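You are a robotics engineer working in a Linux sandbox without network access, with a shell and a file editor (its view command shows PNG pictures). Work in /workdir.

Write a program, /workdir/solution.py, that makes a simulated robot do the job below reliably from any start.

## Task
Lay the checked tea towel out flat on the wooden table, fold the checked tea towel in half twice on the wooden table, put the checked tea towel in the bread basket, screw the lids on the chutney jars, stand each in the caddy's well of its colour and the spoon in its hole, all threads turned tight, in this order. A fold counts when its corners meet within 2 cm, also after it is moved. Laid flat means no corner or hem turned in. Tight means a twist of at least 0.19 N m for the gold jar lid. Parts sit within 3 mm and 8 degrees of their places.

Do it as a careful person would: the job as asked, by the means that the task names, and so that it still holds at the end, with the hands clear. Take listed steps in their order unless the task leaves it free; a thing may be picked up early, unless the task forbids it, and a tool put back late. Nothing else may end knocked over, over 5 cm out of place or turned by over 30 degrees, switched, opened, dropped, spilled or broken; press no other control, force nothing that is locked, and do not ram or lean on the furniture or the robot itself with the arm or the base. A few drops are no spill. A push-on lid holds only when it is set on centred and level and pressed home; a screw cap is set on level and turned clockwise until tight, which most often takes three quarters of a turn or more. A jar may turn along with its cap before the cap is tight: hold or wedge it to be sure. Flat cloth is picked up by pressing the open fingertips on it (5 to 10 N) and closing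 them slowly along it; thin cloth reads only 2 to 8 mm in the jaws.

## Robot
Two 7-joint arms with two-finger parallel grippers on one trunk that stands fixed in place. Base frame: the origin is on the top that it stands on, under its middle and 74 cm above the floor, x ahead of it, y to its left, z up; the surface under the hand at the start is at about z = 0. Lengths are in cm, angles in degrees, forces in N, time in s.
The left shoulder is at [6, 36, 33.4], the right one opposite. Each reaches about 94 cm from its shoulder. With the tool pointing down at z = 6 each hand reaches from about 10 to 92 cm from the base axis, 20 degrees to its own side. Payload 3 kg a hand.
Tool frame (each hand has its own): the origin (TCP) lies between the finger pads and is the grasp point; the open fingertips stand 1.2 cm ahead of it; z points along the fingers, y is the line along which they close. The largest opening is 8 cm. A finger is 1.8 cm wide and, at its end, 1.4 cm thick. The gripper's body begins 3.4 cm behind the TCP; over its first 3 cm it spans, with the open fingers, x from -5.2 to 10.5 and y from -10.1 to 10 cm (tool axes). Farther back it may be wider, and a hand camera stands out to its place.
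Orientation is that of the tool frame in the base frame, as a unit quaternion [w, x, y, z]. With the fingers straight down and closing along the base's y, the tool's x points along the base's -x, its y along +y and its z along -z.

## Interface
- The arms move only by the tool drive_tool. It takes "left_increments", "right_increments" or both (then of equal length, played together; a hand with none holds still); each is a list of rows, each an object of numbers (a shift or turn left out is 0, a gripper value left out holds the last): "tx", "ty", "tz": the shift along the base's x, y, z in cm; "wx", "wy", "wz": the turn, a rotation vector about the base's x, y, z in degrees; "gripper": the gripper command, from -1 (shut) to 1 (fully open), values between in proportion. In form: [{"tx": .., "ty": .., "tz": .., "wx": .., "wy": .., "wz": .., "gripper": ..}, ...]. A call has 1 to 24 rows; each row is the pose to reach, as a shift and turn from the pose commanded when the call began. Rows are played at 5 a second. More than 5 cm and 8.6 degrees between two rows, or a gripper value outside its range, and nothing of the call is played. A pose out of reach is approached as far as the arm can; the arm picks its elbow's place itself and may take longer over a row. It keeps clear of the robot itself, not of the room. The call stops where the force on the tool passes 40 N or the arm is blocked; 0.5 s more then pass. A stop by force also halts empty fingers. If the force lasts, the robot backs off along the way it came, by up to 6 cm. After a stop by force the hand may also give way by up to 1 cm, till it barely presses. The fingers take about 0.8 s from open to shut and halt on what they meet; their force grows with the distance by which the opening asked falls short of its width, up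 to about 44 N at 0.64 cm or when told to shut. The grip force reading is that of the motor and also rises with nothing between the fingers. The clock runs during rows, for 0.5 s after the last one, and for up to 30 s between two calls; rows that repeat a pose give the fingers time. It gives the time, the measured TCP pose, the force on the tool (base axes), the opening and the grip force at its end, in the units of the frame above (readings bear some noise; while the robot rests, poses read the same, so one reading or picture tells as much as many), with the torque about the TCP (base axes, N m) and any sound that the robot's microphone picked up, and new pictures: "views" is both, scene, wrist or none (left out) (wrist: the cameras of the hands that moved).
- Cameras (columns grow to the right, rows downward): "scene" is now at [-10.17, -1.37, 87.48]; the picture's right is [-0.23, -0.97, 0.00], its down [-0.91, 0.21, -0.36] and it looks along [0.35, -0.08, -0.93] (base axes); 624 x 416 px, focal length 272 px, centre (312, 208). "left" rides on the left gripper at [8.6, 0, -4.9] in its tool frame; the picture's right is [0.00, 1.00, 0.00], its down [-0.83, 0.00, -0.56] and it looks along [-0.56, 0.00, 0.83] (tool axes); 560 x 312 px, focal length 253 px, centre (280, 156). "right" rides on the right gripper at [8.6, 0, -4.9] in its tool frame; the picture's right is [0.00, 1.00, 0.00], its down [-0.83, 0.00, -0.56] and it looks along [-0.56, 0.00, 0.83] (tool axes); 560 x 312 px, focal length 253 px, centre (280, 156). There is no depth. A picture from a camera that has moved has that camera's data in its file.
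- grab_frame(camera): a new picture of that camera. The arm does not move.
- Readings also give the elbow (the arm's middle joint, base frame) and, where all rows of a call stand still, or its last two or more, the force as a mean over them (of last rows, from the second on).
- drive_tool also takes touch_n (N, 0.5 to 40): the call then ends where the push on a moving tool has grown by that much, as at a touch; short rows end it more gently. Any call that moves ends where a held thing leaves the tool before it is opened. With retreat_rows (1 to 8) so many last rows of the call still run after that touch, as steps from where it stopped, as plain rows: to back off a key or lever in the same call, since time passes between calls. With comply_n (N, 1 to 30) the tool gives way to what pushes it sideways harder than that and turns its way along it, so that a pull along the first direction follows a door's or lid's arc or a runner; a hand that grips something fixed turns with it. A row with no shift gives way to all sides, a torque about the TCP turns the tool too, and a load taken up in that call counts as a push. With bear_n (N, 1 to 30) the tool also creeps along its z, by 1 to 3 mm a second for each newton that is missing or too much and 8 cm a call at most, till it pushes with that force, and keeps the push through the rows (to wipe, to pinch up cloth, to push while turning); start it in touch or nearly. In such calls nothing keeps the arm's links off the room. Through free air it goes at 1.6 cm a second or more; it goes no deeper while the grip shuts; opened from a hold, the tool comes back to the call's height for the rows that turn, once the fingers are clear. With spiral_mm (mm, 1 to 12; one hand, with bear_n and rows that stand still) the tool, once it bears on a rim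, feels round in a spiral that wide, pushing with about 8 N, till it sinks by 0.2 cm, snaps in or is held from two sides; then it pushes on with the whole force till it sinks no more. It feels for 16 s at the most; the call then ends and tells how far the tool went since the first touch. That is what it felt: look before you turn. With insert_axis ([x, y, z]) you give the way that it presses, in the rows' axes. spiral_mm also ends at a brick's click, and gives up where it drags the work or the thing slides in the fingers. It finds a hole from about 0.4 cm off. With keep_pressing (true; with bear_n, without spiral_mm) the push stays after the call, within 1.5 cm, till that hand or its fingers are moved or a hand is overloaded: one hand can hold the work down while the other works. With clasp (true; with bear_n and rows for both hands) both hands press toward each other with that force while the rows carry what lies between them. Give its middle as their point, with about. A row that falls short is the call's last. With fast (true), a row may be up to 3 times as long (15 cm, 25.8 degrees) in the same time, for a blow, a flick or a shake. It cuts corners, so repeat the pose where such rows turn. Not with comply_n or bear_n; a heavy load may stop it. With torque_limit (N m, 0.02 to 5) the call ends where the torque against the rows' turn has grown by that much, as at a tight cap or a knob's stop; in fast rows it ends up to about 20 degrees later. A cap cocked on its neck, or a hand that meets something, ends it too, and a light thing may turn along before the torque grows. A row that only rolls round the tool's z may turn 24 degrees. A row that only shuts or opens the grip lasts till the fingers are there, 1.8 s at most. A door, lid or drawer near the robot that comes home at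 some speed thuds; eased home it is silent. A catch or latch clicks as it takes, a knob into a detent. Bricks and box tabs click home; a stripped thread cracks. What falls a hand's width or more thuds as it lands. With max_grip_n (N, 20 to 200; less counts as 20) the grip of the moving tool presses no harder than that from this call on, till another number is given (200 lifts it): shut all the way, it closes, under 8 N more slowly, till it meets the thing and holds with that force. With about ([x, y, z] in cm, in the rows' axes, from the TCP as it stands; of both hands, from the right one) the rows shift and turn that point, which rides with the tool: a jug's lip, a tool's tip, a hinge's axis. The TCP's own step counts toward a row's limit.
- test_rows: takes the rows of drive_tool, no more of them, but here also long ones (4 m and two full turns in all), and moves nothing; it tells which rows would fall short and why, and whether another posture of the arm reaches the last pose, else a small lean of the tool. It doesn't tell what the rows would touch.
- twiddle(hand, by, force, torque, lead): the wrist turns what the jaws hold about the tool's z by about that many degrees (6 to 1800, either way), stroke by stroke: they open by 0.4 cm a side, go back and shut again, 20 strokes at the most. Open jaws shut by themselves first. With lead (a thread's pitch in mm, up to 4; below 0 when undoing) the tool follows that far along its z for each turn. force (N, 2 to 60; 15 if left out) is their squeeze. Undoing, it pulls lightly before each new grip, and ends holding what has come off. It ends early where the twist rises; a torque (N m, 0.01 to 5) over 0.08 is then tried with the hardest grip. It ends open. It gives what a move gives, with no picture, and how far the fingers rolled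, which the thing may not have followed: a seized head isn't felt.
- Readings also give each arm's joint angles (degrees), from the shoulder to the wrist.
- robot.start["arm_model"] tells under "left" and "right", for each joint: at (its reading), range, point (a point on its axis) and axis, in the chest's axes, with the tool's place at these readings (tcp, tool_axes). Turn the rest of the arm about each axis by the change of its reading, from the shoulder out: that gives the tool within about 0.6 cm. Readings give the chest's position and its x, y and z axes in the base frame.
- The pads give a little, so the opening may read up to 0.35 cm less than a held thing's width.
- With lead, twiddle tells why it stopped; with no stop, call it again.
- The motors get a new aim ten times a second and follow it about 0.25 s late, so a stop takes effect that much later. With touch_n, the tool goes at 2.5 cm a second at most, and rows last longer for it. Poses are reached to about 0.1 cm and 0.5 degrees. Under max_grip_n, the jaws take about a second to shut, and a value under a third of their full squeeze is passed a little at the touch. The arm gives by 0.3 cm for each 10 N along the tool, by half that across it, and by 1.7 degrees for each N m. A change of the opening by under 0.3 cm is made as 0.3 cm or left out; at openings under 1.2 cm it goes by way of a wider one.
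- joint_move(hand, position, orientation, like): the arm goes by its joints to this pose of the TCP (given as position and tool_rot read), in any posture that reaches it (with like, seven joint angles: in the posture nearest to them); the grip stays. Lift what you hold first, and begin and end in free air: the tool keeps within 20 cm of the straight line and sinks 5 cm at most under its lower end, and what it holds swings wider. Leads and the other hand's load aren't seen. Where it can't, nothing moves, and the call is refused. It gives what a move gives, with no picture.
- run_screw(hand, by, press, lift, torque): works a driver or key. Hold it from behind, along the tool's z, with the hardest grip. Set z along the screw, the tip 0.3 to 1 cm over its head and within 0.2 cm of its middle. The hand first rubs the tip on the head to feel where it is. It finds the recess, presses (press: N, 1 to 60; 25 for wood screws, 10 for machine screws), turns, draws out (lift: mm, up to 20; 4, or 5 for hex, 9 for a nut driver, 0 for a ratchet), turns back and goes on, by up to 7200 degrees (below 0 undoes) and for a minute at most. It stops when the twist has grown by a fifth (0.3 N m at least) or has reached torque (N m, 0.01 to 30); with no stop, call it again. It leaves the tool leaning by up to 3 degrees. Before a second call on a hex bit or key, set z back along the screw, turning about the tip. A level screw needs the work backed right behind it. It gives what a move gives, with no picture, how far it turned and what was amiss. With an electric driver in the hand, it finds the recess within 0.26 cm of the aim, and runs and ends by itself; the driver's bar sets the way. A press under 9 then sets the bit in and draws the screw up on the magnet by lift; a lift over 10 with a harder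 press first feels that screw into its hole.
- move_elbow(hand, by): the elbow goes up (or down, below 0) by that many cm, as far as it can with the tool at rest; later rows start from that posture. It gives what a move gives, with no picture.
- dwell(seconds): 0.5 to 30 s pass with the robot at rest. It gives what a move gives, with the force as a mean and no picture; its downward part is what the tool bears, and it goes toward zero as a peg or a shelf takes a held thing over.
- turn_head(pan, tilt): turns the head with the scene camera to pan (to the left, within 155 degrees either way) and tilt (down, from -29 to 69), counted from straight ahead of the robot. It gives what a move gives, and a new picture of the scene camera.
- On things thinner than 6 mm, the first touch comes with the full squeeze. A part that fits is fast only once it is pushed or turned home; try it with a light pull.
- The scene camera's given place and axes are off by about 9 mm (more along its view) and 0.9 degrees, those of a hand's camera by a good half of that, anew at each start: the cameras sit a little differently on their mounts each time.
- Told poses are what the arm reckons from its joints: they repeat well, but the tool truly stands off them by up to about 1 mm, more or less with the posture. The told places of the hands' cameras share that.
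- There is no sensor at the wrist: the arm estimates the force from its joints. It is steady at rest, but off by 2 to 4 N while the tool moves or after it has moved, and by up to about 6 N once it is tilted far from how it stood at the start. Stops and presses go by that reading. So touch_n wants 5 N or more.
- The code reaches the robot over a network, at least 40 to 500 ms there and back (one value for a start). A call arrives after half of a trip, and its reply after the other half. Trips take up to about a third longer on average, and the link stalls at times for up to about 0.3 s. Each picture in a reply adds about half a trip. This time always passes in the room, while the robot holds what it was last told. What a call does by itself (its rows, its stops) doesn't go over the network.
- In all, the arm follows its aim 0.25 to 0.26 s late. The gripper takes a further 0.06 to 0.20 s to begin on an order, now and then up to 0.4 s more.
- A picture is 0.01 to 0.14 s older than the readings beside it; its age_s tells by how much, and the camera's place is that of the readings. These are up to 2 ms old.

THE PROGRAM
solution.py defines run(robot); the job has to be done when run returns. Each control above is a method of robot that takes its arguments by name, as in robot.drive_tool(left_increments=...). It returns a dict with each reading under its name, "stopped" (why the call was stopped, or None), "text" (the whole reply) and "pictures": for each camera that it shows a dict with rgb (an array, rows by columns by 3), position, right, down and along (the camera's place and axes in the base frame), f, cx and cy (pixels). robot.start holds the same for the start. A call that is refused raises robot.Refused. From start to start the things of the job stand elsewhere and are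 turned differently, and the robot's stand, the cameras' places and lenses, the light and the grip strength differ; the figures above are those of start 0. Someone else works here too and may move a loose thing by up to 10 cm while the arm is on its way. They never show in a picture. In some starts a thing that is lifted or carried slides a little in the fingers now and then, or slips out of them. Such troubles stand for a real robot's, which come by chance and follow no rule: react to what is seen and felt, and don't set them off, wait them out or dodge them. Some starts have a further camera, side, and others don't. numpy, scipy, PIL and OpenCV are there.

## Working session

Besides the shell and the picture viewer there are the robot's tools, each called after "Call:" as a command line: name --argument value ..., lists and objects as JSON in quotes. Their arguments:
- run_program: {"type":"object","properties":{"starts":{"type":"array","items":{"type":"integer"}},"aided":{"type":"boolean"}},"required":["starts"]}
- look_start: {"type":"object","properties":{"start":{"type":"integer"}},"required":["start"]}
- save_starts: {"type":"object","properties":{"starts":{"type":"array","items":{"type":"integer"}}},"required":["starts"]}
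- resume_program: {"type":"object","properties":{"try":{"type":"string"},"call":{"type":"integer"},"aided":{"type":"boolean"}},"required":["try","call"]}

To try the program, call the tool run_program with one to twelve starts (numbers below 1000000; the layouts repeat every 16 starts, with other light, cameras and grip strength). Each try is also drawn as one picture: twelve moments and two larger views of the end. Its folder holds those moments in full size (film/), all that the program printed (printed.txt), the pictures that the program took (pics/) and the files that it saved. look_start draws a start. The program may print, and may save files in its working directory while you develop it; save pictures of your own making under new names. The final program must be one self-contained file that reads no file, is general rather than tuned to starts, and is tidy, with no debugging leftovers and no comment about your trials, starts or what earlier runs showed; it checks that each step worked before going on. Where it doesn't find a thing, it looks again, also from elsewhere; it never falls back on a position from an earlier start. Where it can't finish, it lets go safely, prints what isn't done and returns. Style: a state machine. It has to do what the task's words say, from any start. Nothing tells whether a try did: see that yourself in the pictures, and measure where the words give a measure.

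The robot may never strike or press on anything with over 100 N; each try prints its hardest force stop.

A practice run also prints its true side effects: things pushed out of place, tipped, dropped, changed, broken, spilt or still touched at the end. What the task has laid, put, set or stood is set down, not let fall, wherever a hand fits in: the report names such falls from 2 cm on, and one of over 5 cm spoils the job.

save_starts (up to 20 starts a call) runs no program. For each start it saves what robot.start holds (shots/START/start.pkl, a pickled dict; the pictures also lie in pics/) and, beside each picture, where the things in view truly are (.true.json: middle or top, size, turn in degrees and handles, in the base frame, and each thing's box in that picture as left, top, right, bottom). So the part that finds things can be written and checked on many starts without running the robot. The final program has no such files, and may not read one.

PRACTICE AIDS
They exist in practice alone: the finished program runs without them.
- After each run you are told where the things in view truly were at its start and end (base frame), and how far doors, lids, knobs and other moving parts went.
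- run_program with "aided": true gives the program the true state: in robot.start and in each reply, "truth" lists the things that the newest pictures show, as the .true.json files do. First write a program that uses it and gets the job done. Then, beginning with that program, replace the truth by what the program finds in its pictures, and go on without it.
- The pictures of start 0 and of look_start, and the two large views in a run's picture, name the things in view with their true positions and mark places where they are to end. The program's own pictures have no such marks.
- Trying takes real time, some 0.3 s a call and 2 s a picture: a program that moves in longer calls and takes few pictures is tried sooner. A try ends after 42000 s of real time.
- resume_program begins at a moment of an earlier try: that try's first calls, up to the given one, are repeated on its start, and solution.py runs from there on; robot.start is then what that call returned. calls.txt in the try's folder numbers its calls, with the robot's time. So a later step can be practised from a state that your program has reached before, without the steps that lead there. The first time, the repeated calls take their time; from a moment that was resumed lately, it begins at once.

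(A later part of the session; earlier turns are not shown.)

```bash
cd /workdir && cat src/g_towel.py
```

```text
# ---------------------------------------------------------------- the towel

CLEAR_AREA = vec(57.0, 29.2)  # the middle of the free part of the table that both hands reach
HANG_HEIGHT = 53.0
EDGE_INSET, EDGE_OPENING = 3.9, 4.5  # how far inside an edge the inner finger is set, and the jaws' opening
CRUMPLED, FLAT, HALVED, QUARTERED, IN_BASKET = range(5)
SIZE = {FLAT: (WIDTH, LENGTH), HALVED: (WIDTH / 2 + 0.5, LENGTH + 0.3), QUARTERED: (WIDTH / 2 + 0.6, LENGTH / 2 + 0.6)}
TOLERANCE = {FLAT: 1.6, HALVED: 2.2, QUARTERED: 2.2}  # how far the outline may stray before a stage counts as lost
LAYERS = {FLAT: 1, HALVED: 2, QUARTERED: 4}
PLACE = {FLAT: vec(43.7, 10.0), HALVED: vec(61.9, 12.9)}  # where the corner with the least room round it should lie
LEEWAY = {FLAT: vec(0.7, 0.9), HALVED: vec(0.7, 0.5)}
FLAP = 4.3  # how much cloth a fold takes into the jaws


def abreast(span, stations):
    """Paths for both hands side by side along y, from stations (x, y of the middle, z, tilt toward +x, lean).

    The lean tips the right hand, and with it its camera, over the towel and away from what stands beside it.
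    """
    return {"left": [pose((x, y + span / 2), z, -90, 0, tilt) for x, y, z, tilt, _ in stations],
            "right": [pose((x, y - span / 2), z, 90, -lean, -tilt) for x, y, z, tilt, lean in stations]}


def hanging_from(xy, z=HANG_HEIGHT):
    """The left hand's pose for holding the towel up over a place, leaning outward to keep the wrist low."""
    return pose(xy, z, heading(np.asarray(xy) - SHOULDER["left"]), 50 * z / HANG_HEIGHT)


def across_corner(corner, opening):
    """The grasp that closes across a corner's axis, with both fingers on the cloth."""
    return pose(corner.xy + (opening - 1.2) * toward(corner.inward), 0, corner.inward)


def along_edge(corner, side, offset=2.0):
    """The grasp that gathers an edge next to its corner; `side` is 1 for the corner's left edge, -1 for its right."""
    along, inward = corner.inward + 45 * side, corner.inward - 45 * side
    return pose(corner.xy + offset * toward(along) + (EDGE_INSET - EDGE_OPENING / 2) * toward(inward), 0, along)


def near_grasp(hand, corner):
    """The grasp at this hand's end of an edge that faces the robot."""
    return along_edge(corner, 1 if hand == "right" else -1)


class FoldPlan(NamedTuple):
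    """How one of the two folds is made."""
    length: float  # from the edge that is taken to the one that stays
    breadth: float
    holds: dict  # for each hand: how far left of the middle it holds, its lean, and a factor on its heights
    top: float  # the lift to this height draws the edge that stays within reach,
    far: float  # about so far from where the other one lay; the more cloth the jaws have taken, the nearer it comes
    swerve: float  # how far to the left the hands go as they lift
    loop: float  # how much more cloth the crease takes up than in a single layer
    drift: float  # how far to the right the upper half spreads as it is laid down


FOLD_PLANS = {
    FLAT: FoldPlan(WIDTH, LENGTH, {"left": (18.5, 0, 0.96), "right": (-17.5, -15, 1.0)}, 18.5, 20.1, 0.0, 0.0, 0.0),
    HALVED: FoldPlan(LENGTH, 15.45, {"left": (-6.4, 22, 1.0), "right": (6.2, 14, 1.0)}, 26.5, 21.1, 2.5, 0.6, 0.6)}


class Fold:
    """Places the hands for a fold. Distances count from `origin` along `way`, toward the edge that stays."""

    def __init__(self, origin, way, plan):
        self.origin, self.way, self.holds = origin, way, plan.holds

    def point(self, along, left=0.0):
        return self.origin + np.multiply.outer(along, self.way) + np.multiply.outer(left, left_of(self.way))

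    def pose(self, hand, along, z, aside=0.0):
        side, lean, factor = self.holds[hand]
        xy = self.point(along, side + aside)
        return pose(xy, factor * z, nearest_turn(heading(-side * left_of(self.way)), mid_yaw(hand, xy)), lean)

    def paths(self, stations):
        return {hand: [self.pose(hand, *station) for station in stations] for hand in HANDS}


class TowelWork:
    """States for the towel. Each one returns the state that follows.

    The towel is hung from one corner to find the opposite one, stretched between these two to bring
    out a third, and spread from a long edge. Both hands fold it, and the right one trails it into the basket.
    """

    def __init__(self, worker):
        self.worker = worker
        self.stage = CRUMPLED
        self.towel = None
        self.box = None
        self.basket = None
        self.laid = False  # whether the towel lies as `lay_flat` left it
        self.crease = -90.0  # the heading from the folded towel's middle to its last crease
        self.insets = itertools.cycle((2.7, 3.2, 2.3))  # how far inside that crease the inner finger is set
        overview = Towel(View(worker.reading["pictures"]["scene"], Lens()), vec(37, -20), 55, last_row=np.inf)
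        self.place = overview.centre if overview.found else CLEAR_AREA  # where the towel was last seen

    def undone(self):
        return ["laying the towel flat", "folding the towel once", "folding the towel again",
                "putting the towel in the basket"][self.stage:]

    # ---- looking

    def look(self, hand, xy, height, reach=32.0):
        """The towel as seen from above a place."""
        yaws = [0.0] if norm(xy - CLEAR_AREA) < 1 else heading(xy - SHOULDER[hand]) + vec(0, -40, 40)
        self.worker.travel(hand, [view_pose(xy - height * math.tan(math.radians(27.5 + lean)) * toward(yaw), height, yaw, lean)
                                  for lean in (-18.5, -5, 10) for yaw in yaws], over=14.0)
        return Towel(self.worker.view(hand), xy, reach)

    def look_over(self, xy):
        """The towel as seen over a place by the hand on that side, with the other one out of the way."""
        if xy[1] < -34:
            self.worker.park("left")
            return Towel(self.worker.look_down("right", xy, 42, -26.0, over=22.0), xy)
        self.worker.park("right")
        return self.look("left", CLEAR_AREA if norm(xy - CLEAR_AREA) < 12 else xy, 47 if xy[1] > 0 else 38)

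    def find_towel(self):
        """Looks from one place after another till a picture shows all of the towel."""
        places = [self.place, CLEAR_AREA, vec(35, 0), vec(28, -22), vec(35, -55), vec(30, 30)]
        for _ in range(9):
            xy = places.pop(0)
            with contextlib.suppress(OutOfReach):
                towel = self.look_over(xy)
                if towel.found and towel.area > 60:
                    self.towel, self.place = towel, towel.centre
                    if towel.whole or norm(towel.centre - xy) < 3:
                        return towel
                    places.insert(0, towel.centre)
            places.append(xy)
        raise Setback("the towel is not to be seen")

    def look_at_basket(self):
        """Looks down from one place after another till the basket is seen from above; returns that view."""
        places = [vec(25, -55), vec(30, -75), vec(30, -30), vec(50, -70)]
        places = places if self.basket is None else [self.basket.centre] + places
        while places:
            xy = places.pop(0)
            with contextlib.suppress(OutOfReach):
                view = self.worker.look_down("right", xy, 42, -26.0, over=22.0)
                self.basket = find_basket(view, xy, 22)
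                if self.basket is not None:
                    return view
        raise Setback("the basket is not to be seen")

    def look_close(self, hand):
        """The towel as the hand sees it from over its grasp; it has to lie where it was seen before."""
        here = self.worker.pose(hand)[:2]
        towel = Towel(self.worker.view(hand), here, 16.0)
        if towel.found:
            expected = self.towel.rim[towel.grid.at(towel.in_sight, self.towel.rim) > 0.9]
            gaps = np.linalg.norm(expected[::3, None] - towel.outline[::3], axis=2).min(axis=1)
            if len(gaps) and np.percentile(gaps, 60) < 1.2:
                return towel
        raise Setback("the towel is no longer where it was")

    def confirm(self, hand, corner):
        """The same corner as the hand's camera sees it from close by."""
        return next((seen for seen in self.look_close(hand).corners() if norm(seen.xy - corner.xy) < 2.0), corner)

    def misfit(self, stage):
        """How far the towel's outline is from the rectangle that it makes at this stage."""
        self.box, stray = self.towel.rectangle()
        size = vec(self.box.depth, self.box.breadth)
        return max(stray, *np.abs((np.sort(size) if stage == QUARTERED else size) - SIZE[stage]))

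    def way_back(self):
        """The shift that brings the flat or halved towel to its place."""
        return PLACE[self.stage] - self.box.corners()[0 if self.stage == FLAT else 3]

    def near_edge(self):
        """The true corners of a long edge that faces the robot, one for each hand, or None."""
        for right, left in itertools.permutations(self.towel.corners(0.55), 2):
            along = heading(left.xy - right.xy)
            turns = (nearest_turn(right.inward - along + 45, 0), nearest_turn(left.inward - along + 135, 0))
            if LENGTH - 3.5 < norm(left.xy - right.xy) < LENGTH + 1 and abs(along - 90) < 30 and max(map(abs, turns)) < 33:
                return {"left": left, "right": right}
        return None

    def free_corner(self, hand):
        """A corner of the towel, or else one of its tips, that this hand can pinch; or None.

        Hung from a corner whose long edge is its right one, the towel later shows a long edge uppermost.
        """
        towel = self.towel
        tips = [towel.tip(toward(heading(vec(55, 10) - towel.centre) + turn)) for turn in (0, 60, -60, 120, -120, 180)]
        return next((corner for corner in sorted(towel.corners(0.6), key=towel.long_side) + tips
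                     if norm(corner.xy - SHOULDER[hand]) > 42 and self.placed(hand, across_corner(corner, 5.0)) is not None), None)

    # ---- handling

    def placed(self, hand, grasp):
        """The grasp within the wrist's range, leant and turned as little as keeps the hand clear; or None."""
        middle = mid_yaw(hand, grasp)
        yaws = np.clip(nearest_turn(grasp[3], middle) + vec(0, 15, -15, 30, -30), middle - YAW_RANGE, middle + YAW_RANGE)
        options = [pose(grasp, 1.3, yaw, lean) for yaw in yaws for lean in (0, -8, -15, -25)]
        return next((p for p in options if self.worker.is_free(p) and 33 < norm(p[:2] - SHOULDER[hand]) < 78), None)

    def hover(self, grasps, opening):
        """Brings the hands over their grasps; returns these as the hands can take them."""
        grasps = {hand: self.placed(hand, p) for hand, p in grasps.items()}
        if any(p is None for p in grasps.values()):
            raise Setback("there is no room for the hand at the towel")
        for hand in sorted(grasps):
            self.worker.travel(hand, at_height(grasps[hand], 13), over=13, opening=opening)
        return grasps

    def pinch_corner(self, hand, corner):
        """Pinches a corner across its axis, a little wider and farther in after each miss."""
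        for opening in (5.0, 5.5, 6.0):
            grasp = self.hover({hand: across_corner(corner, opening)}, opening)[hand]
            corner = self.confirm(hand, corner)
            if self.worker.pinch({hand: pose(across_corner(corner, opening), *grasp[2:])}, opening):
                return
        raise Setback("the towel's corner could not be pinched")

    def pinch_edges(self, corners, grasp_at):
        """Pinches next to these corners, given for each hand. A hand that misses tries again, wider."""
        grasps = self.hover({hand: grasp_at(hand, corner) for hand, corner in corners.items()}, EDGE_OPENING)
        grasps = {hand: pose(grasp_at(hand, self.confirm(hand, corners[hand])), *p[2:]) for hand, p in grasps.items()}
        for extra in (0.0, 0.5, 1.0):
            if self.worker.pinch(grasps, EDGE_OPENING + extra):
                return
            grasps = {hand: p for hand, p in grasps.items() if not self.worker.has_cloth(hand)}
        raise Setback("the towel could not be pinched")

    def span(self):
        return norm(self.worker.pose("left")[:2] - self.worker.pose("right")[:2])

    def tauten(self, longest):
        """Draws the left hand away from the right till the cloth pulls; returns how far apart they end."""
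        worker = self.worker
        left, right = worker.pose("left"), worker.pose("right")
        if not worker.move(left=pose((left[0], right[1] + longest), *left[2:]), step=0.4, opening=0, touch_n=6):
            worker.move(left=shifted(worker.pose("left"), (0, -1.0)), opening=0)
        worker.check_cloth(*HANDS)
        return self.span()

    def slide(self, xy, shift, layers):
        """Presses the left hand's open fingertips on the towel here and draws it along."""
        worker = self.worker
        yaws = nearest_turn(heading(shift), mid_yaw("left", xy), 180) + vec(0, 30, -30, 60, -60, 90, -90)
        presses = [pose(xy, 0, yaw, 15 * math.cos(math.radians(yaw))) for yaw in yaws]
        presses = [at_height(p, contact_height(p, layers) - 0.3) for p in presses]
        press = next((p for p in presses if worker.is_free(p, 8.0) and worker.is_free(shifted(p, shift), 8.0)), None)
        if press is None:
            raise Setback("there is no room for the hand at the towel")
        worker.travel("left", at_height(press, 3), over=12, opening=8.0)
        worker.move(left=press, step=0.3)
        count = min(MAX_ROWS, math.ceil(norm(shift) / 0.7))
        worker.play({"left": [dict(zip(ROW_KEYS, shift * i / count)) for i in range(1, count + 1)]})
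        worker.move(left=shifted(worker.pose("left"), -unit(shift), 10))
        self.place = self.place + shift

    def fold_over(self, way):
        """Takes the edge from which `way` points into the towel, and lays it on the opposite one.

        Returns the fold, counted from where the edges meet.
        """
        worker, stage, plan = self.worker, self.stage, FOLD_PLANS[self.stage]
        half, swerve = plan.length / 2, plan.swerve
        fold = Fold(self.box.centre - half * way, way, plan)
        self.take_edge(fold)
        self.stage = CRUMPLED
        worker.carry(**fold.paths([(FLAP, 8, 0.3 * swerve), (2.5, 0.6 * plan.top, swerve), (2.0, plan.top, swerve)]), step=2.5)
        worker.carry(**fold.paths([(plan.far - half, plan.top - 4.0, swerve)]), step=2.0)
        edge, way = self.far_edge(fold.point(plan.far), way, plan.breadth)
        flap = FLAP + float(np.clip(0.8 * (fold.point(plan.far) - edge) @ fold.way, -1.5, 1.5))
        fold, radius = Fold(edge + plan.drift * left_of(way), way, plan), half - flap - plan.loop
        arc = [(along * radius - half, FINGERTIP + up * radius) for along, up in ((0.12, 1.14), (0.43, 0.94), (0.78, 0.48))]
        worker.carry(**fold.paths(arc + [(-flap - 0.9, 4.4), (-flap - 0.2, 3.1)]), step=2.0)
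        self.wipe_open(fold, flap, 2 * LAYERS[stage])
< truncated lines 277-284 >
...P - 2.75, FINGERTIP)) for hand in HANDS):
            raise Setback("there is no room for the hands at the towel")
        for hand, z in zip(HANDS, (13, 8)):
            worker.travel(hand, fold.pose(hand, FLAP - 2.75, z), over=z + 2, opening=5.5)
        self.look_close("left")
        for _ in range(3):
            worker.scoop({hand: fold.pose(hand, FLAP, 0) for hand in missing}, -fold.way, 5.5, LAYERS[self.stage])
            missing = [hand for hand in missing if not worker.has_cloth(hand) or self.left_lying(hand, fold)]
            if not missing:
                return
        raise Setback("the pinch did not take all layers")

    def left_lying(self, hand, fold):
        """Tells whether cloth still lies on the table where this hand has scooped it up."""
        view, (along, left) = self.worker.view(hand), np.meshgrid(np.linspace(1.0, 2.4, 6), np.linspace(-0.8, 0.8, 6))
        inside, outside = (woodiness(*view.tint(view.sample(fold.point(along - back, left + fold.holds[hand][0]), PLY)))
                           for back in (0, 4))
        return np.mean(inside < np.median(outside) - 0.12) > 0.25

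    def far_edge(self, guess, way, breadth):
        """The middle of the edge that trails on the table, and the way toward it; each camera gives what is near it."""
        points = [np.empty((0, 2))]
        for hand in HANDS:
            towel = Towel(self.worker.view(hand), guess, breadth / 2 + 12, z=0.25, last_row=np.inf)
            if towel.found:
                points.append(towel.rim[np.abs((towel.rim - self.worker.pose(hand)[:2]) @ left_of(way)) < 19])
        return fit_end(np.concatenate(points), guess, way, breadth)

    def wipe_open(self, fold, flap, layers):
        """Lets go of a folded-over edge. The trailing finger catches its turned-back hem, lifts it over and presses it.

        A step gives that finger's place from where the cloth was pinned, its height over the cloth and the jaws' opening.
        """
        back_off = [(-0.9, 1.3, 2.0), (-1.5, 1.3, 4.0), (-2.0, 1.3, 6.0)] + [(-2.2, 1.3, 8.0)] * 4
        stroke = [(-2.2, 0.6), (-2.2, 0.25), (-1.4, 0.2), (-0.6, 0.2), (0.2, 0.2), (0.9, 0.25), (1.6, 0.4), (2.3, 0.7),
                  (3.0, 0.95), (3.7, 0.9), (4.2, 0.6)] + [(FLAP, up) for up in (0.25, 0.0, -0.2, -0.28, 1.0, 3.0)]

        def at(hand, along, up, width):
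            roll = np.interp(along, (0.2, 3.0), (4, 13))
            p = fold.pose(hand, along + np.interp(along, (0, FLAP), (-flap, -FLAP)) + width / 2, 0)
            slope = math.sin(math.radians(roll))
            z = contact_height(p, layers) + up + (width / 2 + 1.4) * slope
            return tipped(shifted(p, -FINGERTIP * slope * fold.way, z), fold.way, roll)

        for steps in (back_off, [(along, up, np.clip(6.3 - along, 2.7, 8.0)) for along, up in stroke]):
            self.worker.play_grips({hand: [self.worker.pose(hand)] + [at(hand, *step) for step in steps] for hand in HANDS},
                                   [step[2] for step in steps])
        self.worker.move(**{hand: shifted(self.worker.pose(hand), -3 * fold.way, 8) for hand in HANDS})

    def press_corner(self, fold, side):
        """Strokes down the corner that lies so far left of the middle of the edge just laid, with shut fingers."""
        worker, way = self.worker, fold.way
        press = pose(fold.point(-1.0, side - math.copysign(1.0, side)), 0, heading(way) - 90)
        press[2] = contact_height(press, LAYERS[self.stage])
        worker.park("right")
        worker.travel("left", shifted(press, -2.6 * way, 3), over=10, opening=0)
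        worker.move(left=[shifted(press, -2.4 * way, 0.7), shifted(press, z=0.25)], step=1.0)
        worker.move(left=[shifted(press, z=-0.2), shifted(press, z=0.4)], step=0.3)
        worker.lift("left", 8)

    # ---- states

    def survey(self):
        """Looks at the towel and picks the step that brings it on from how it lies."""
        towel = self.find_towel()
        if self.stage == CRUMPLED or self.misfit(self.stage) > TOLERANCE[self.stage]:
            self.stage = FLAT if self.misfit(FLAT) < 1.0 and towel.evenness(self.box) > 0.78 else CRUMPLED
        if self.stage == QUARTERED:
            return self.put_in_basket
        if self.stage != CRUMPLED:
            if (np.abs(self.way_back()) > LEEWAY[self.stage]).any():
                return self.bring_back
            return self.fold_once if self.stage == FLAT else self.fold_again
        if self.laid and self.misfit(FLAT) < 5.5 and self.box.point(self.box.depth / 2, 0)[0] < 72:
            return self.smooth
        edge = self.near_edge()
        if edge and not self.laid and all(self.placed(hand, near_grasp(hand, edge[hand])) is not None for hand in HANDS):
            return self.lay_flat
        return self.hang_from_corner

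    def fetch(self):
        """Draws a towel that the left hand cannot reach toward the middle of the table."""
        worker = self.worker
        corner = self.free_corner("right")
        if corner is None:
            raise Setback("the towel lies out of reach")
        worker.park("left")
        self.pinch_corner("right", corner)
        held = worker.pose("right")
        worker.carry(right=[at_height(held, 14), pose((39, max(held[1], -30)), 16, 0), pose((41, 2), 4, 45)])
        worker.release(["right"])
        self.place = vec(38, -12)
        return self.survey

    def hang_from_corner(self):
        """Lifts the towel by one corner and trails it down, so that the opposite corner comes to lie at its end."""
        worker, towel = self.worker, self.towel
        corner = self.free_corner("left")
        if corner is None:
            return self.fetch
        worker.park("right")
        self.pinch_corner("left", corner)
        start, held = vec(42, -14), worker.pose("left")
        over = np.clip(towel.centre, (34, -24), (49, 36))
        worker.carry(left=[at_height(held, 8), hanging_from((held[:2] + over) / 2, 26), hanging_from(over),
                           hanging_from((41, (over[1] + start[1]) / 2)), hanging_from(start)], step=4.0)
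        self.place, self.laid = CLEAR_AREA, False
        worker.carry(left=[hanging_from((43, -8), 41), pose((47, 16), 27, -70, 20), pose((54, 51), 14, -90)], step=3.0)
        return self.stretch_diagonal

    def stretch_diagonal(self):
        """Takes the towel's end with the right hand and lays it down from its diagonal, the side corners trailing."""
        worker = self.worker
        self.towel = self.look("right", vec(49, 18), 32)
        if not self.towel.found:
            raise Setback("the towel's end is not to be seen")
        self.pinch_corner("right", self.towel.tip(vec(0, -1)))
        worker.carry(**abreast(32, [(48, 29, 18, 0, 0), (47, 24, 31, 0, 0)]))
        span = self.tauten(45)
        y = 8.0 + span / 2
        worker.carry(**abreast(span, [(56, y, 31, 25, 15), (71, y, 31, 55, 15)]), step=4.0)
        paths = abreast(span, [(71, y, 25, 55, 20), (65, y, 21, 40, 20), (55, y, 12, 15, 15), (45, y, 4.5, 0, 5)])
        paths["left"].append(pose((41, 47), 3, -90))
        paths["right"].append(pose((40, 7), 3, 90))
        worker.carry(**paths, step=2.5)
        worker.release(["left"])
        return self.spread_from_edge

    def spread_from_edge(self):
        """Takes the other end of the long edge that the right hand holds, and spreads the towel from that edge.

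        That edge has to lie uppermost, or the other half of the towel would hang over it.
        """
        worker = self.worker
        self.towel = towel = self.look("left", CLEAR_AREA, 47)
        held = worker.pose("right")[:2]
        corners = [corner for corner in towel.corners() if corner.xy[0] > held[0] + 8] if towel.found else []
        corner = max(corners, key=lambda corner: norm(corner.xy - held), default=None)
        if corner is None or not 28 < norm(corner.xy - held) < 40 or towel.skew(corner) > 5:
            worker.release(["right"])
            return self.survey
        self.pinch_edges({"left": corner}, lambda _, seen: shifted(along_edge(seen, -1, 1.3), yaw=180))

        def across(span, stations):
            return {"left": [pose((x, y + span / 2), z, 0, 0.3 * lean, -25) for x, y, z, lean in stations],
                    "right": [pose((x, y - span / 2), z, 90 + lean / 2, lean) for x, y, z, lean in stations]}

        worker.carry(left=[at_height(worker.pose("left"), 8)], right=[pose((44, 10), 10, 90)])
        worker.carry(**across(29, [(48, 25, 22, 0), (44, 25, 35, -20)]))
        worker.carry(**across(self.tauten(32) - 1, [(39, 27.5, 35, -40), (39, 27.5, 34, -40)]))
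        worker.call("dwell", seconds=2.0)  # from rest, a brisk start leaves the hem behind, so that it is not turned under
        worker.carry(left=[pose((48.5, 43), 26, 0, -12, -25), pose((57, 44), 18, 0, 5, -25), pose((64, 45), 9.5, 5, 15, -15),
                           pose((68, 45), 3.5, 10, 15)],
                     right=[pose((48.5, 12), 26, 70, -40), pose((55, 14), 17, 85, -30, -6), pose((61.5, 17), 9, 100, -18, -13),
                            pose((65, 18), 3.5, 115, -7, -20)], step=4.5)
        worker.release(HANDS)
        return self.survey

    def lay_flat(self):
        """Takes the clean near edge by both ends and lays the towel down toward the robot."""
        worker = self.worker
        self.pinch_edges(self.near_edge(), near_grasp)
        span, y = LENGTH - 4.2, CLEAR_AREA[1]
        worker.carry(**abreast(min(span, self.span()), [(47, y, 18, 0, 0), (52, y, 33, 15, 15)]), step=4.0)
        worker.carry(**abreast(span, [(73, y, 33, 55, 15)]), step=3.0)
        worker.call("dwell", seconds=2.0)  # a hem that swings forward as it lands is turned under
        worker.carry(**abreast(span, [(73, y, 30.5, 55, 15), (69, y, 28, 50, 15), (65, y, 24.7, 40, 15)]), step=1.2)
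        worker.carry(**abreast(span, [(57, y, 17, 20, 10), (46, y, 5, 0, 0), (42, y, 1.75, 0, 0)]), step=2.5)
        worker.play({hand: [{"tx": -w / 2, "gripper": gripper_value(w)} for w in (0, 1.25, 2.5, 2.5)] for hand in HANDS})
        worker.release(HANDS, 2.5)
        self.laid = True
        return self.survey

    def smooth(self):
        """Slides the towel by its far edge, which draws out what is tucked under at the near one."""
        self.slide(self.box.point(self.box.depth / 2 - 2.2, 0), 4.3 * self.box.ahead, 1)
        return self.survey

    def bring_back(self):
        """Slides the towel by its leading side to where the hands can work on it."""
        box, shift = self.box, self.way_back()
        shares = np.abs([unit(shift) @ box.ahead, unit(shift) @ box.left])
        room = (vec(box.depth, box.breadth) / 2 - np.maximum(3.5, 1.5 + 5.4 * shares[::-1])) / (shares + 1e-6)
        self.slide(box.centre + room.min() * unit(shift), shift, LAYERS[self.stage])
        return self.survey

    def fold_once(self):
        """Lays the near edge on the far one."""
        self.fold_over(self.box.ahead)
        return self.survey

    def fold_again(self):
        """Lays the strip's right end on its left one. The hands lean apart to keep the wrists clear of each other."""
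        self.worker.move(left=[pose((58, 36), 30, -90), pose((58, 34), 20, self.box.yaw - 180, 22)])
        self.crease = heading(-self.fold_over(self.box.left).way)
        return self.survey

    def put_in_basket(self):
        """Takes the towel by its last crease and trails it along the table and over the rim, so that it stays flat."""
        worker, box, inset = self.worker, self.box, next(self.insets)
        opening = inset + 1.5
        worker.park("left")
        self.look_at_basket()
        self.crease = nearest_turn(box.yaw + 90 * (box.breadth > box.depth), self.crease, 180)
        forward = toward(self.crease)
        pin = pose(box.centre + (max(box.depth, box.breadth) / 2 - inset) * forward, 0, self.crease + 90)
        pin = self.placed("right", pin)
        if pin is None:
            raise Setback("there is no room for the hand at the towel")
        worker.travel("right", at_height(shifted(pin, opening / 2 * forward), 13), over=14, opening=opening)
        self.look_close("right")
        worker.scoop({"right": pin}, forward, opening, 4)
        worker.check_cloth("right")
        lane = [pose((44, 11), 5.5, -35, 0, 15), pose((40.5, 4), 6.5, -15, 0, 15), pose((39.5, -8), 6, 0, 0, 15),
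                pose((40, -34), 6, 0, 0, 15), pose((40.3, -40), 9, 0, 0, 15), pose((41, -54), 9.5, 5, 0, 15)]
        for p in lane:
            if p[1] < pin[1] - 3:
                worker.carry(right=p, step=2.5)
                self.place, self.crease = p[:2] - 8 * toward(p[3] - 90), p[3] - 90
        path = self.way_into_basket()
        worker.carry(right=path[:-1], step=2.0)
        self.place, self.crease = self.basket.centre, self.basket.yaw - 180
        worker.move(right=path[-1], step=1.0, opening=0, touch_n=10)
        worker.release(["right"], 4.0, 20.0)
        return self.check_basket

    def way_into_basket(self):
        """A path that swings wide, so that the towel comes in line with the basket before it is drawn in."""
        basket = self.basket
        turn = pose((max(44, basket.point(21, 0)[0]), basket.point(23, -7)[1]), 9.5, -15, 0, 15)
        stations = [(17, -6, 9, -70, 0), (8, -2.5, 8, -90, 0.5), (0, -1.3, 6.5, -90, 1), (-5.5, -0.8, 5.5, -90, 1),
                    (-8, -0.5, 3.5, -90, 1)]
        for lean in (22, 30, 38):
            path = [turn] + [pose(basket.point(ahead, left), z, basket.yaw + yaw, -share * lean, 15 * (1 - share))
                             for ahead, left, z, yaw, share in stations]
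            if self.worker.reaches("right", path + [shifted(path[-1], 2 * basket.left)]):
                return path
        raise OutOfReach("the basket is out of reach")

    def check_basket(self):
        towel = Towel(self.look_at_basket(), self.basket.centre, z=BASKET_FLOOR + 1.0)
        if towel.found:
            self.place = towel.centre
            local = (towel.outline - self.basket.centre) @ np.array([self.basket.ahead, self.basket.left]).T
            if (np.abs(local) < (BASKET_LENGTH / 2, BASKET_WIDTH / 2)).all():
                self.stage = IN_BASKET
                return None
        raise Setback("the towel does not lie inside the basket")

    def recover(self):
        """Lays down what the hands still hold, and gets them clear."""
        worker = self.worker
        holding = [hand for hand in HANDS if worker.has_cloth(hand) and worker.pose(hand)[2] > 10]
        for hand in HANDS:
            if hand not in holding:
                worker.release([hand])
                worker.park(hand)
        if holding:
            high = float(np.clip(max(worker.pose(hand)[2] for hand in holding), 12, 35))
            paths = abreast(float(np.clip(self.span(), 20, 28)), [(46, 27, high, 0, 0), (53, 27, 3.5, 0, 0)])
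            worker.move(**{hand: paths[hand] for hand in holding}, step=3.0)
            self.place = CLEAR_AREA
            worker.release(holding)
```

```bash
cd /workdir && sed -n 274,288p src/g_towel.py; cat src/a_base.py src/f_robot.py src/z_main.py
```

```text
        arc = [(along * radius - half, FINGERTIP + up * radius) for along, up in ((0.12, 1.14), (0.43, 0.94), (0.78, 0.48))]
        worker.carry(**fold.paths(arc + [(-flap - 0.9, 4.4), (-flap - 0.2, 3.1)]), step=2.0)
        self.wipe_open(fold, flap, 2 * LAYERS[stage])
        self.stage, self.place = stage + 1, fold.point(-half / 2)
        self.press_corner(fold, -plan.breadth / 2)
        return fold

    def take_edge(self, fold):
        """Scoops up all layers next to both ends of the edge that is to be folded over."""
        worker, missing = self.worker, HANDS
        if not all(worker.is_free(fold.pose(hand, FLAP - 2.75, FINGERTIP)) for hand in HANDS):
            raise Setback("there is no room for the hands at the towel")
        for hand, z in zip(HANDS, (13, 8)):
            worker.travel(hand, fold.pose(hand, FLAP - 2.75, z), over=z + 2, opening=5.5)
        self.look_close("left")
"""Folds the tea towel into the bread basket, closes the chutney jars and fills the caddy.

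Lengths are in cm, angles in degrees and forces in N, all in the base frame. A pose is
[x, y, z, yaw, lean, roll]: with the last three at zero the fingers point down and close along y;
lean tips them toward the heading `yaw` (away from the hand camera), roll toward `yaw` + 90.
"""
import contextlib
import itertools
import math
from typing import NamedTuple

import cv2
import numpy as np
from scipy import ndimage
from scipy.optimize import least_squares
from scipy.spatial.transform import Rotation

HANDS = ("left", "right")
SHOULDER = {"left": np.array([6.0, 36.0]), "right": np.array([6.0, -36.0])}
MID_YAW = {"left": -45.0, "right": 45.0}  # middle of the wrist's range, counted from the arm's heading
YAW_RANGE = 135.0
MAX_ROWS = 24
ROW_KEYS = ("tx", "ty", "tz", "wx", "wy", "wz")


class Setback(Exception):
    """A step did not work as planned; the state machine looks again and repeats it."""


class OutOfReach(Setback):
    """A hand did not get to a pose."""


# ---------------------------------------------------------------- geometry

def vec(*values):
    return np.array(values, float)


def norm(v):
    return float(np.linalg.norm(v))


def unit(v):
    return np.asarray(v, float) / max(norm(v), 1e-9)


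def heading(v):
    return math.degrees(math.atan2(v[1], v[0]))


def toward(angle):
    return vec(math.cos(math.radians(angle)), math.sin(math.radians(angle)))


def left_of(v):
    return vec(-v[1], v[0])


def nearest_turn(angle, wanted, period=360.0):
    """The angle, changed by whole periods, that lies nearest to `wanted`."""
    return (angle - wanted + period / 2) % period - period / 2 + wanted


def pose(xy, z, yaw=0.0, lean=0.0, roll=0.0):
    return vec(xy[0], xy[1], z, yaw, lean, roll)


def shifted(p, xy=(0.0, 0.0), z=0.0, yaw=0.0):
    return p + pose(xy, z, yaw)


def at_height(p, z):
    return pose(p, z, *p[3:])


def rotation(p):
    return Rotation.from_euler("ZXY", [p[3], p[5], 180.0 - p[4]], degrees=True)


def mid_yaw(hand, xy):
    """The yaw at which the wrist stands in the middle of its range over this place."""
    return heading(np.asarray(xy[:2]) - SHOULDER[hand]) + MID_YAW[hand]


def gripper_value(opening):
    return float(np.clip(opening / 4.0 - 1.0, -1.0, 1.0))


def rows_along(poses, opening=None):
    """The rows that lead from the first of these poses through the others."""
    rows, turn = [], np.zeros(3)
    for p in poses[1:]:
        short = (rotation(p) * rotation(poses[0]).inv()).as_rotvec(degrees=True)
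        turn = min((short + 360 * k * unit(short) for k in (-1, 0, 1)), key=lambda t, last=turn: norm(t - last))
        rows.append(dict(zip(ROW_KEYS, map(float, np.r_[p[:3] - poses[0][:3], turn]))))
        if opening is not None:
            rows[-1]["gripper"] = gripper_value(opening)
    return rows


# ---------------------------------------------------------------- motion

class Arms:
    """Moves the hands through poses and keeps the newest readings."""

    def __init__(self, robot):
        self.robot = robot
        self.reading = robot.start

    def call(self, name, **arguments):
        try:
            reply = getattr(self.robot, name)(**arguments)
        except self.robot.Refused as refusal:
            raise Setback(f"{name} was refused: {refusal}") from refusal
        if "left_position" in reply:
            self.reading = reply
        return reply

    def rotation(self, hand):
        w, x, y, z = self.reading[hand + "_tool_rot"]
        return Rotation.from_quat([x, y, z, w])

    def pose(self, hand):
        position = self.reading[hand + "_position"]
        yaw, roll, pitch = self.rotation(hand).as_euler("ZXY", degrees=True)
        return vec(*position, nearest_turn(yaw, mid_yaw(hand, position)), nearest_turn(180.0 - pitch, 0.0), roll)

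    def width(self, hand):
        return self.reading[hand + "_width"]

    def force(self, hand):
        return np.array(self.reading[hand + "_ft_force"], float)

    def stopped_by(self, words):
        return words in (self.reading["stopped"] or "")

    def play(self, rows, **options):
        """Plays raw rows, given for each hand; tells whether all of them were played."""
        increments = {hand + "_increments": list(hand_rows) for hand, hand_rows in rows.items()}
        return not self.call("drive_tool", **increments, **options)["stopped"]

    def _steps(self, paths, step):
        """Cuts the hands' paths into equally many poses that are short enough for a row each."""
        steps = {hand: [self.pose(hand)] for hand in paths}
        for index in range(max(len(path) for path in paths.values())):
            goals = [path[min(index, len(path) - 1)] for path in paths.values()]
            changes = [goal - steps[hand][-1] for hand, goal in zip(paths, goals)]
            count = math.ceil(max(max(norm(c[:3]) / step, np.abs(c[3:]).sum() / 8.3, 1e-3) for c in changes))
            for hand, change in zip(paths, changes):
                start = steps[hand][-1]
                steps[hand] += [start + change * i / count for i in range(1, count + 1)]
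        return steps

    def move(self, step=4.5, opening=None, touch_n=None, max_grip_n=None, **paths):
        """Moves each named hand to a pose or through a list of poses.

        Returns True on arrival and False where `touch_n` ended the move; any other stop is a setback.
        """
        paths = {hand: np.atleast_2d(np.array(path, float)) for hand, path in paths.items()}
        options = {key: value for key, value in (("touch_n", touch_n), ("max_grip_n", max_grip_n)) if value}
        steps = self._steps(paths, step)
        for first in range(0, len(next(iter(steps.values()))) - 1, MAX_ROWS):
            chunk = {hand: poses[first:first + MAX_ROWS + 1] for hand, poses in steps.items()}
            if not self.play({hand: rows_along(poses, opening) for hand, poses in chunk.items()}, **options):
                if touch_n and self.stopped_by("as was asked"):
                    return False
                raise Setback(self.reading["stopped"].split(";")[0])
            for hand, poses in chunk.items():
                now = self.pose(hand)
                if norm(now[:3] - poses[-1][:3]) > 1.5 or (rotation(now) * rotation(poses[-1]).inv()).magnitude() > 0.15:
                    raise OutOfReach(f"the {hand} hand fell short of {np.round(poses[-1], 1).tolist()}")
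        return True

    def lift(self, hand, z, **options):
        """Raises the hand straight up to this height, if it is lower."""
        if self.pose(hand)[2] < z - 0.2:
            self.move(**{hand: at_height(self.pose(hand), z)}, **options)

    def grip(self, hands, opening, **options):
        hands = [hands] if isinstance(hands, str) else hands
        self.play({hand: [{"gripper": gripper_value(opening)}] * 2 for hand in hands}, **options)

    def reaches(self, hand, path):
        """Tells whether the hand can follow this path from where it is."""
        corners = [self.pose(hand)] + list(np.atleast_2d(np.array(path, float)))
        poses = corners[:1]
        for a, b in zip(corners, corners[1:]):
            count = math.ceil(max(np.abs(b - a)[3:].sum() / 60.0, 1e-3))
            poses += [a + (b - a) * i / count for i in range(1, count + 1)]
        reply = self.robot.test_rows(**{hand + "_increments": rows_along(poses)})
        return hand + " hand would fall short" not in reply


# ---------------------------------------------------------------- planning moves

FINGERTIP = 1.24  # how far the TCP stands over what the fingertips touch
PLY = 0.1  # how thick one layer of cloth is
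SCOOP = {1: (0.13, 0.2), 2: (0.21, 0.5), 4: (0.26, 0.45)}  # for so many layers: the step between the fingers, the extra press
PARKED = {"left": pose((48, 40), 30, -20), "right": pose((38, -52), 30, 30)}
HUB = {"left": pose((32, 10), 22, -60), "right": pose((25, 6), 18, 80)}
ROBOT_POSTS = [(6, 36, 9.5, 60), (6, -36, 9.5, 60), (0, 0, 7.5, 90)]  # x, y, radius and height
WRIST_POINTS = [(*(radius * toward(angle)), z) for angle in range(0, 360, 30)
                for radius, z in ((4.5, -11), (5, -16), (6, -21), (6, -27))]
WALL = 78.3
STAND_FRONT, STAND_END, STAND_TOP, STAND_SLOPE = 50.0, 3.0, 26.6, 2.1  # the wedge that is left to the leaflet


def hand_points(opening):
    """Points on the outside of the fingers, the gripper's body and its camera, in tool axes."""
    fingers = [(x, side * (opening / 2 + y), z) for side in (-1, 1) for x in (-0.9, 0.9)
               for z, thickness in ((1.2, 1.4), (-1.0, 2.0), (-3.4, 2.8)) for y in (0, thickness)]
    body = [(x, y, z) for x in (-3.2, 0, 3.2) for y in np.linspace(-10.2, 10.2, 11) for z in (-3.4, -10)]
    camera = [(x, y, -4.7) for x in (-5.4, 5.5, 8, 10.9) for y in (-2, 0, 2)]
    return np.array(fingers + body + camera)


def clearance(p, opening, posts):
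    """The least gap between the hand at this pose and a number of upright posts."""
    points, posts = rotation(p).apply(hand_points(opening)) + p[:3], np.array(posts + ROBOT_POSTS)
    beside = np.linalg.norm(points[:, None, :2] - posts[:, :2], axis=2) - posts[:, 2]
    return float(np.maximum(beside, points[:, None, 2] - posts[:, 3]).min())


def room_at_back(p):
    """The least gap between the hand and wrist at this pose and the wall or the leaflet before it."""
    x, y, z = (rotation(p).apply(np.r_[hand_points(5.0), WRIST_POINTS]) + p[:3]).T
    before = (z - STAND_SLOPE * (x - STAND_FRONT)) / math.hypot(1, STAND_SLOPE)
    return float(min(np.max([y - STAND_END, z - STAND_TOP, before], axis=0).min(), WALL - x.max()))


def contact_height(p, layers):
    """How high the TCP stands when the fingertips meet so many layers of cloth."""
    lean = math.radians(abs(p[4]))
    return FINGERTIP * math.cos(lean) + 0.9 * math.sin(lean) + 0.04 + PLY * layers


def tipped(p, direction, angle):
    """The pose rolled so that the fingers tip toward this direction, which lowers the finger on the other side."""
    return pose(p, p[2], p[3], p[4], math.copysign(angle, direction @ toward(p[3] + 90)))


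class Worker(Arms):
    """The arms together with their cameras."""

    def __init__(self, robot):
        super().__init__(robot)
        self.lenses = {hand: Lens() for hand in HANDS}
        self.posts = []  # what stands on the table and is to be kept clear of

    def view(self, hand):
        return View(self.call("grab_frame", camera=hand)["pictures"][hand], self.lenses[hand])

    def is_free(self, p, opening=5.5):
        return min(room_at_back(p), clearance(p, opening, self.posts)) > 0.3

    def route(self, hand, goal, over):
        """A clear way to the goal that stays at the height `over` or above and is in reach, or None."""
        now = self.pose(hand)
        rise, arrive = (at_height(p, max(p[2], over)) for p in (now, goal))
        hub = at_height(HUB[hand], max(HUB[hand][2], over))
        margin = min(3.0, room_at_back(now), room_at_back(goal)) - 0.3
        retreats = [shifted(now, shift, 4) for shift in (16 * unit(SHOULDER[hand] + (25, 0) - now[:2]), (-18, 0))]
        before = pose((min(goal[0], STAND_FRONT - 8), goal[1]), *arrive[2:])
        for path in ([rise, arrive, goal], [rise, pose(hub, hub[2], *now[3:]), hub, before, arrive, goal],
                     *([shifted(now, z=2), p, at_height(p, max(p[2], over)), arrive, goal] for p in retreats)):
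            passed = np.concatenate([np.linspace(a, b, 15) for a, b in zip(path, path[1:])])
            if min(map(room_at_back, passed)) > margin and self.reaches(hand, path):
                return path
        return None

    def travel(self, hand, goals, over=16.0, **options):
        """Goes to the first of these poses that can be reached, and returns it."""
        for _ in range(2):
            for goal in np.atleast_2d(goals):
                path = self.route(hand, goal, over)
                if path is not None:
                    with contextlib.suppress(OutOfReach):
                        self.move(**{hand: path}, **options)
                        return goal
            self.raise_elbows(*HANDS)
        raise OutOfReach(f"the {hand} hand cannot reach {np.round(np.atleast_2d(goals)[0], 1).tolist()}")

    def raise_elbows(self, *hands):
        """Brings back elbows that have swung sideways, where they hinder both arms."""
        for hand in hands:
            with contextlib.suppress(Setback):
                self.call("move_elbow", hand=hand, by=20.0)

    def look_down(self, hand, xy, height, lean=-22.0, over=16.0):
        """A picture from straight above a place."""
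        side = 1 if hand == "right" else -1
        self.travel(hand, [view_pose(xy, height, side * yaw, lean) for yaw in (45, 10, 80, -25, 120)], over)
        return self.view(hand)

    def feel_down(self, hand, z, step=0.5, force=6):
        """Lowers the hand toward this height till it touches something; returns the height where it stands."""
        self.move(**{hand: at_height(self.pose(hand), z)}, step=step, touch_n=force)
        return self.pose(hand)[2]

    def holds(self, hand, least, most):
        return least < self.width(hand) < most and self.reading[hand + "_gripper_force"] > 2

    def park(self, hand):
        if norm(self.pose(hand)[:3] - PARKED[hand][:3]) > 1:
            self.travel(hand, PARKED[hand], over=22.0)
            self.raise_elbows(hand)

    def pinch(self, grasps, opening, layers=1):
        """Presses the open fingertips on flat cloth and closes them slowly along it; tells whether they hold it."""
        touch = {hand: contact_height(p, layers) for hand, p in grasps.items()}
        self.press_down({hand: at_height(p, touch[hand]) for hand, p in grasps.items()}, opening)
        rise = {hand: float(np.clip(self.pose(hand)[2] - touch[hand], -0.15, 0.6)) for hand in grasps}
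        for _ in range(3):
            widths = np.r_[np.linspace(opening, 0, math.ceil(opening / 0.72) + 1)[1:], 0, 0]
            if self.play({hand: [{"gripper": gripper_value(width), "tx": 0.001 * i, "tz": rise[hand]}
                                 for i, width in enumerate(widths)] for hand in grasps}):
                break
            opening, rise = max(0.1, *(self.width(hand) for hand in grasps)), dict.fromkeys(grasps, -0.1)
        self.move(**{hand: at_height(self.pose(hand), touch[hand] + 2.0) for hand in grasps}, opening=0, step=1.5)
        return all(self.has_cloth(hand) for hand in grasps)

    def press_down(self, touching, opening):
        """Eases the open fingertips down to a little below these poses, where they bear with about 7 N."""
        self.move(**{hand: shifted(p, z=2.5) for hand, p in touching.items()}, opening=opening, step=3.0)
        descent = [{"tz": z - 2.5} for z in (1.5, 0.8, 0.45, 0.3, 0.2, 0.1, 0.0, -0.1, -0.2, -0.27, -0.27)]
        self.play(dict.fromkeys(touching, descent))

    def scoop(self, pins, outward, opening, layers):
        """Takes up all layers at an edge of the towel.

        One finger pins them at the place given for the hand, while the other one, on the `outward`
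        side, scrapes along the table toward it.
        """
        step, press = SCOOP[layers]

        def at(pin, width):
            roll = math.atan2(step, max(width, 1.5) + 1.4)
            z = contact_height(pin, 0) - 0.04 + step - width / 2 * math.sin(roll)
            return tipped(pose(pin[:2] + max(width, 0.8) / 2 * outward, z, *pin[3:]), -outward, math.degrees(roll))

        widths = np.r_[opening, np.linspace(opening, 0, 11), 0, 0]
        for share in (1.0, 0.5, 0.0):
            self.press_down({hand: at(pin, opening) for hand, pin in pins.items()}, opening)
            if self.play_grips({hand: [at(pin, opening)] + [shifted(at(pin, width), z=-share * press) for width in widths]
                                for hand, pin in pins.items()}, widths):
                break
        self.move(**{hand: pose(self.pose(hand), 3.5, *pin[3:]) for hand, pin in pins.items()}, opening=0, step=1.5)

    def play_grips(self, paths, widths):
        """Goes from the first pose of each path through the others, a row each, with these openings of the jaws."""
        return self.play({hand: [dict(row, gripper=gripper_value(width), tx=row["tx"] + 0.001 * i)
                                 for i, (row, width) in enumerate(zip(rows_along(path), widths))]
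                          for hand, path in paths.items()})

    def has_cloth(self, hand):
        return self.holds(hand, 0.1, 2.5)

    def check_cloth(self, *hands):
        for hand in hands:
            if not self.has_cloth(hand):
                raise Setback(f"the {hand} hand has no hold on the towel")

    def carry(self, step=3.0, **paths):
        self.move(step=step, opening=0, **paths)
        self.check_cloth(*paths)

    def release(self, hands, opening=3.5, z=12.0):
        """Opens the fingers and raises the hands straight up."""
        self.play({hand: [{"gripper": gripper_value(opening)}] for hand in hands})
        self.move(**{hand: at_height(self.pose(hand), max(z, self.pose(hand)[2])) for hand in hands})


# ---------------------------------------------------------------- the state machine

def work_through(work, state, restart, patience):
    """Runs states till one returns None. After a setback it recovers and goes on from `restart`."""
    for _ in range(patience):
        try:
            state = state()
        except Setback as setback:
            print(f"{state.__name__}: {setback}")
            with contextlib.suppress(Setback):
                work.recover()
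            state = restart
        if state is None:
            return True
    return False


def run(robot):
    worker = Worker(robot)
    towel, jars = TowelWork(worker), JarWork(worker)

    def get_ready():
        jars.calibrate_cameras()
        jars.search("left", jars.take_stock, "a jar, a lid or the caddy")
        worker.posts = [(*xy, *size) for xy in jars.jars.values() for size in ((5.0, 2.7), (2.7, 5.7))]

    for work, state, patience in ((jars, get_ready, 4), (towel, towel.survey, 70), (jars, jars.choose_step, 40)):
        if not work_through(work, state, state, patience):
            with contextlib.suppress(Setback):
                work.recover()
            break
    for hand in HANDS:
        with contextlib.suppress(Setback):
            worker.park(hand)
    undone = towel.undone() + jars.undone()
    print("Not done: " + "; ".join(undone) + "." if undone else "The job is done.")
```

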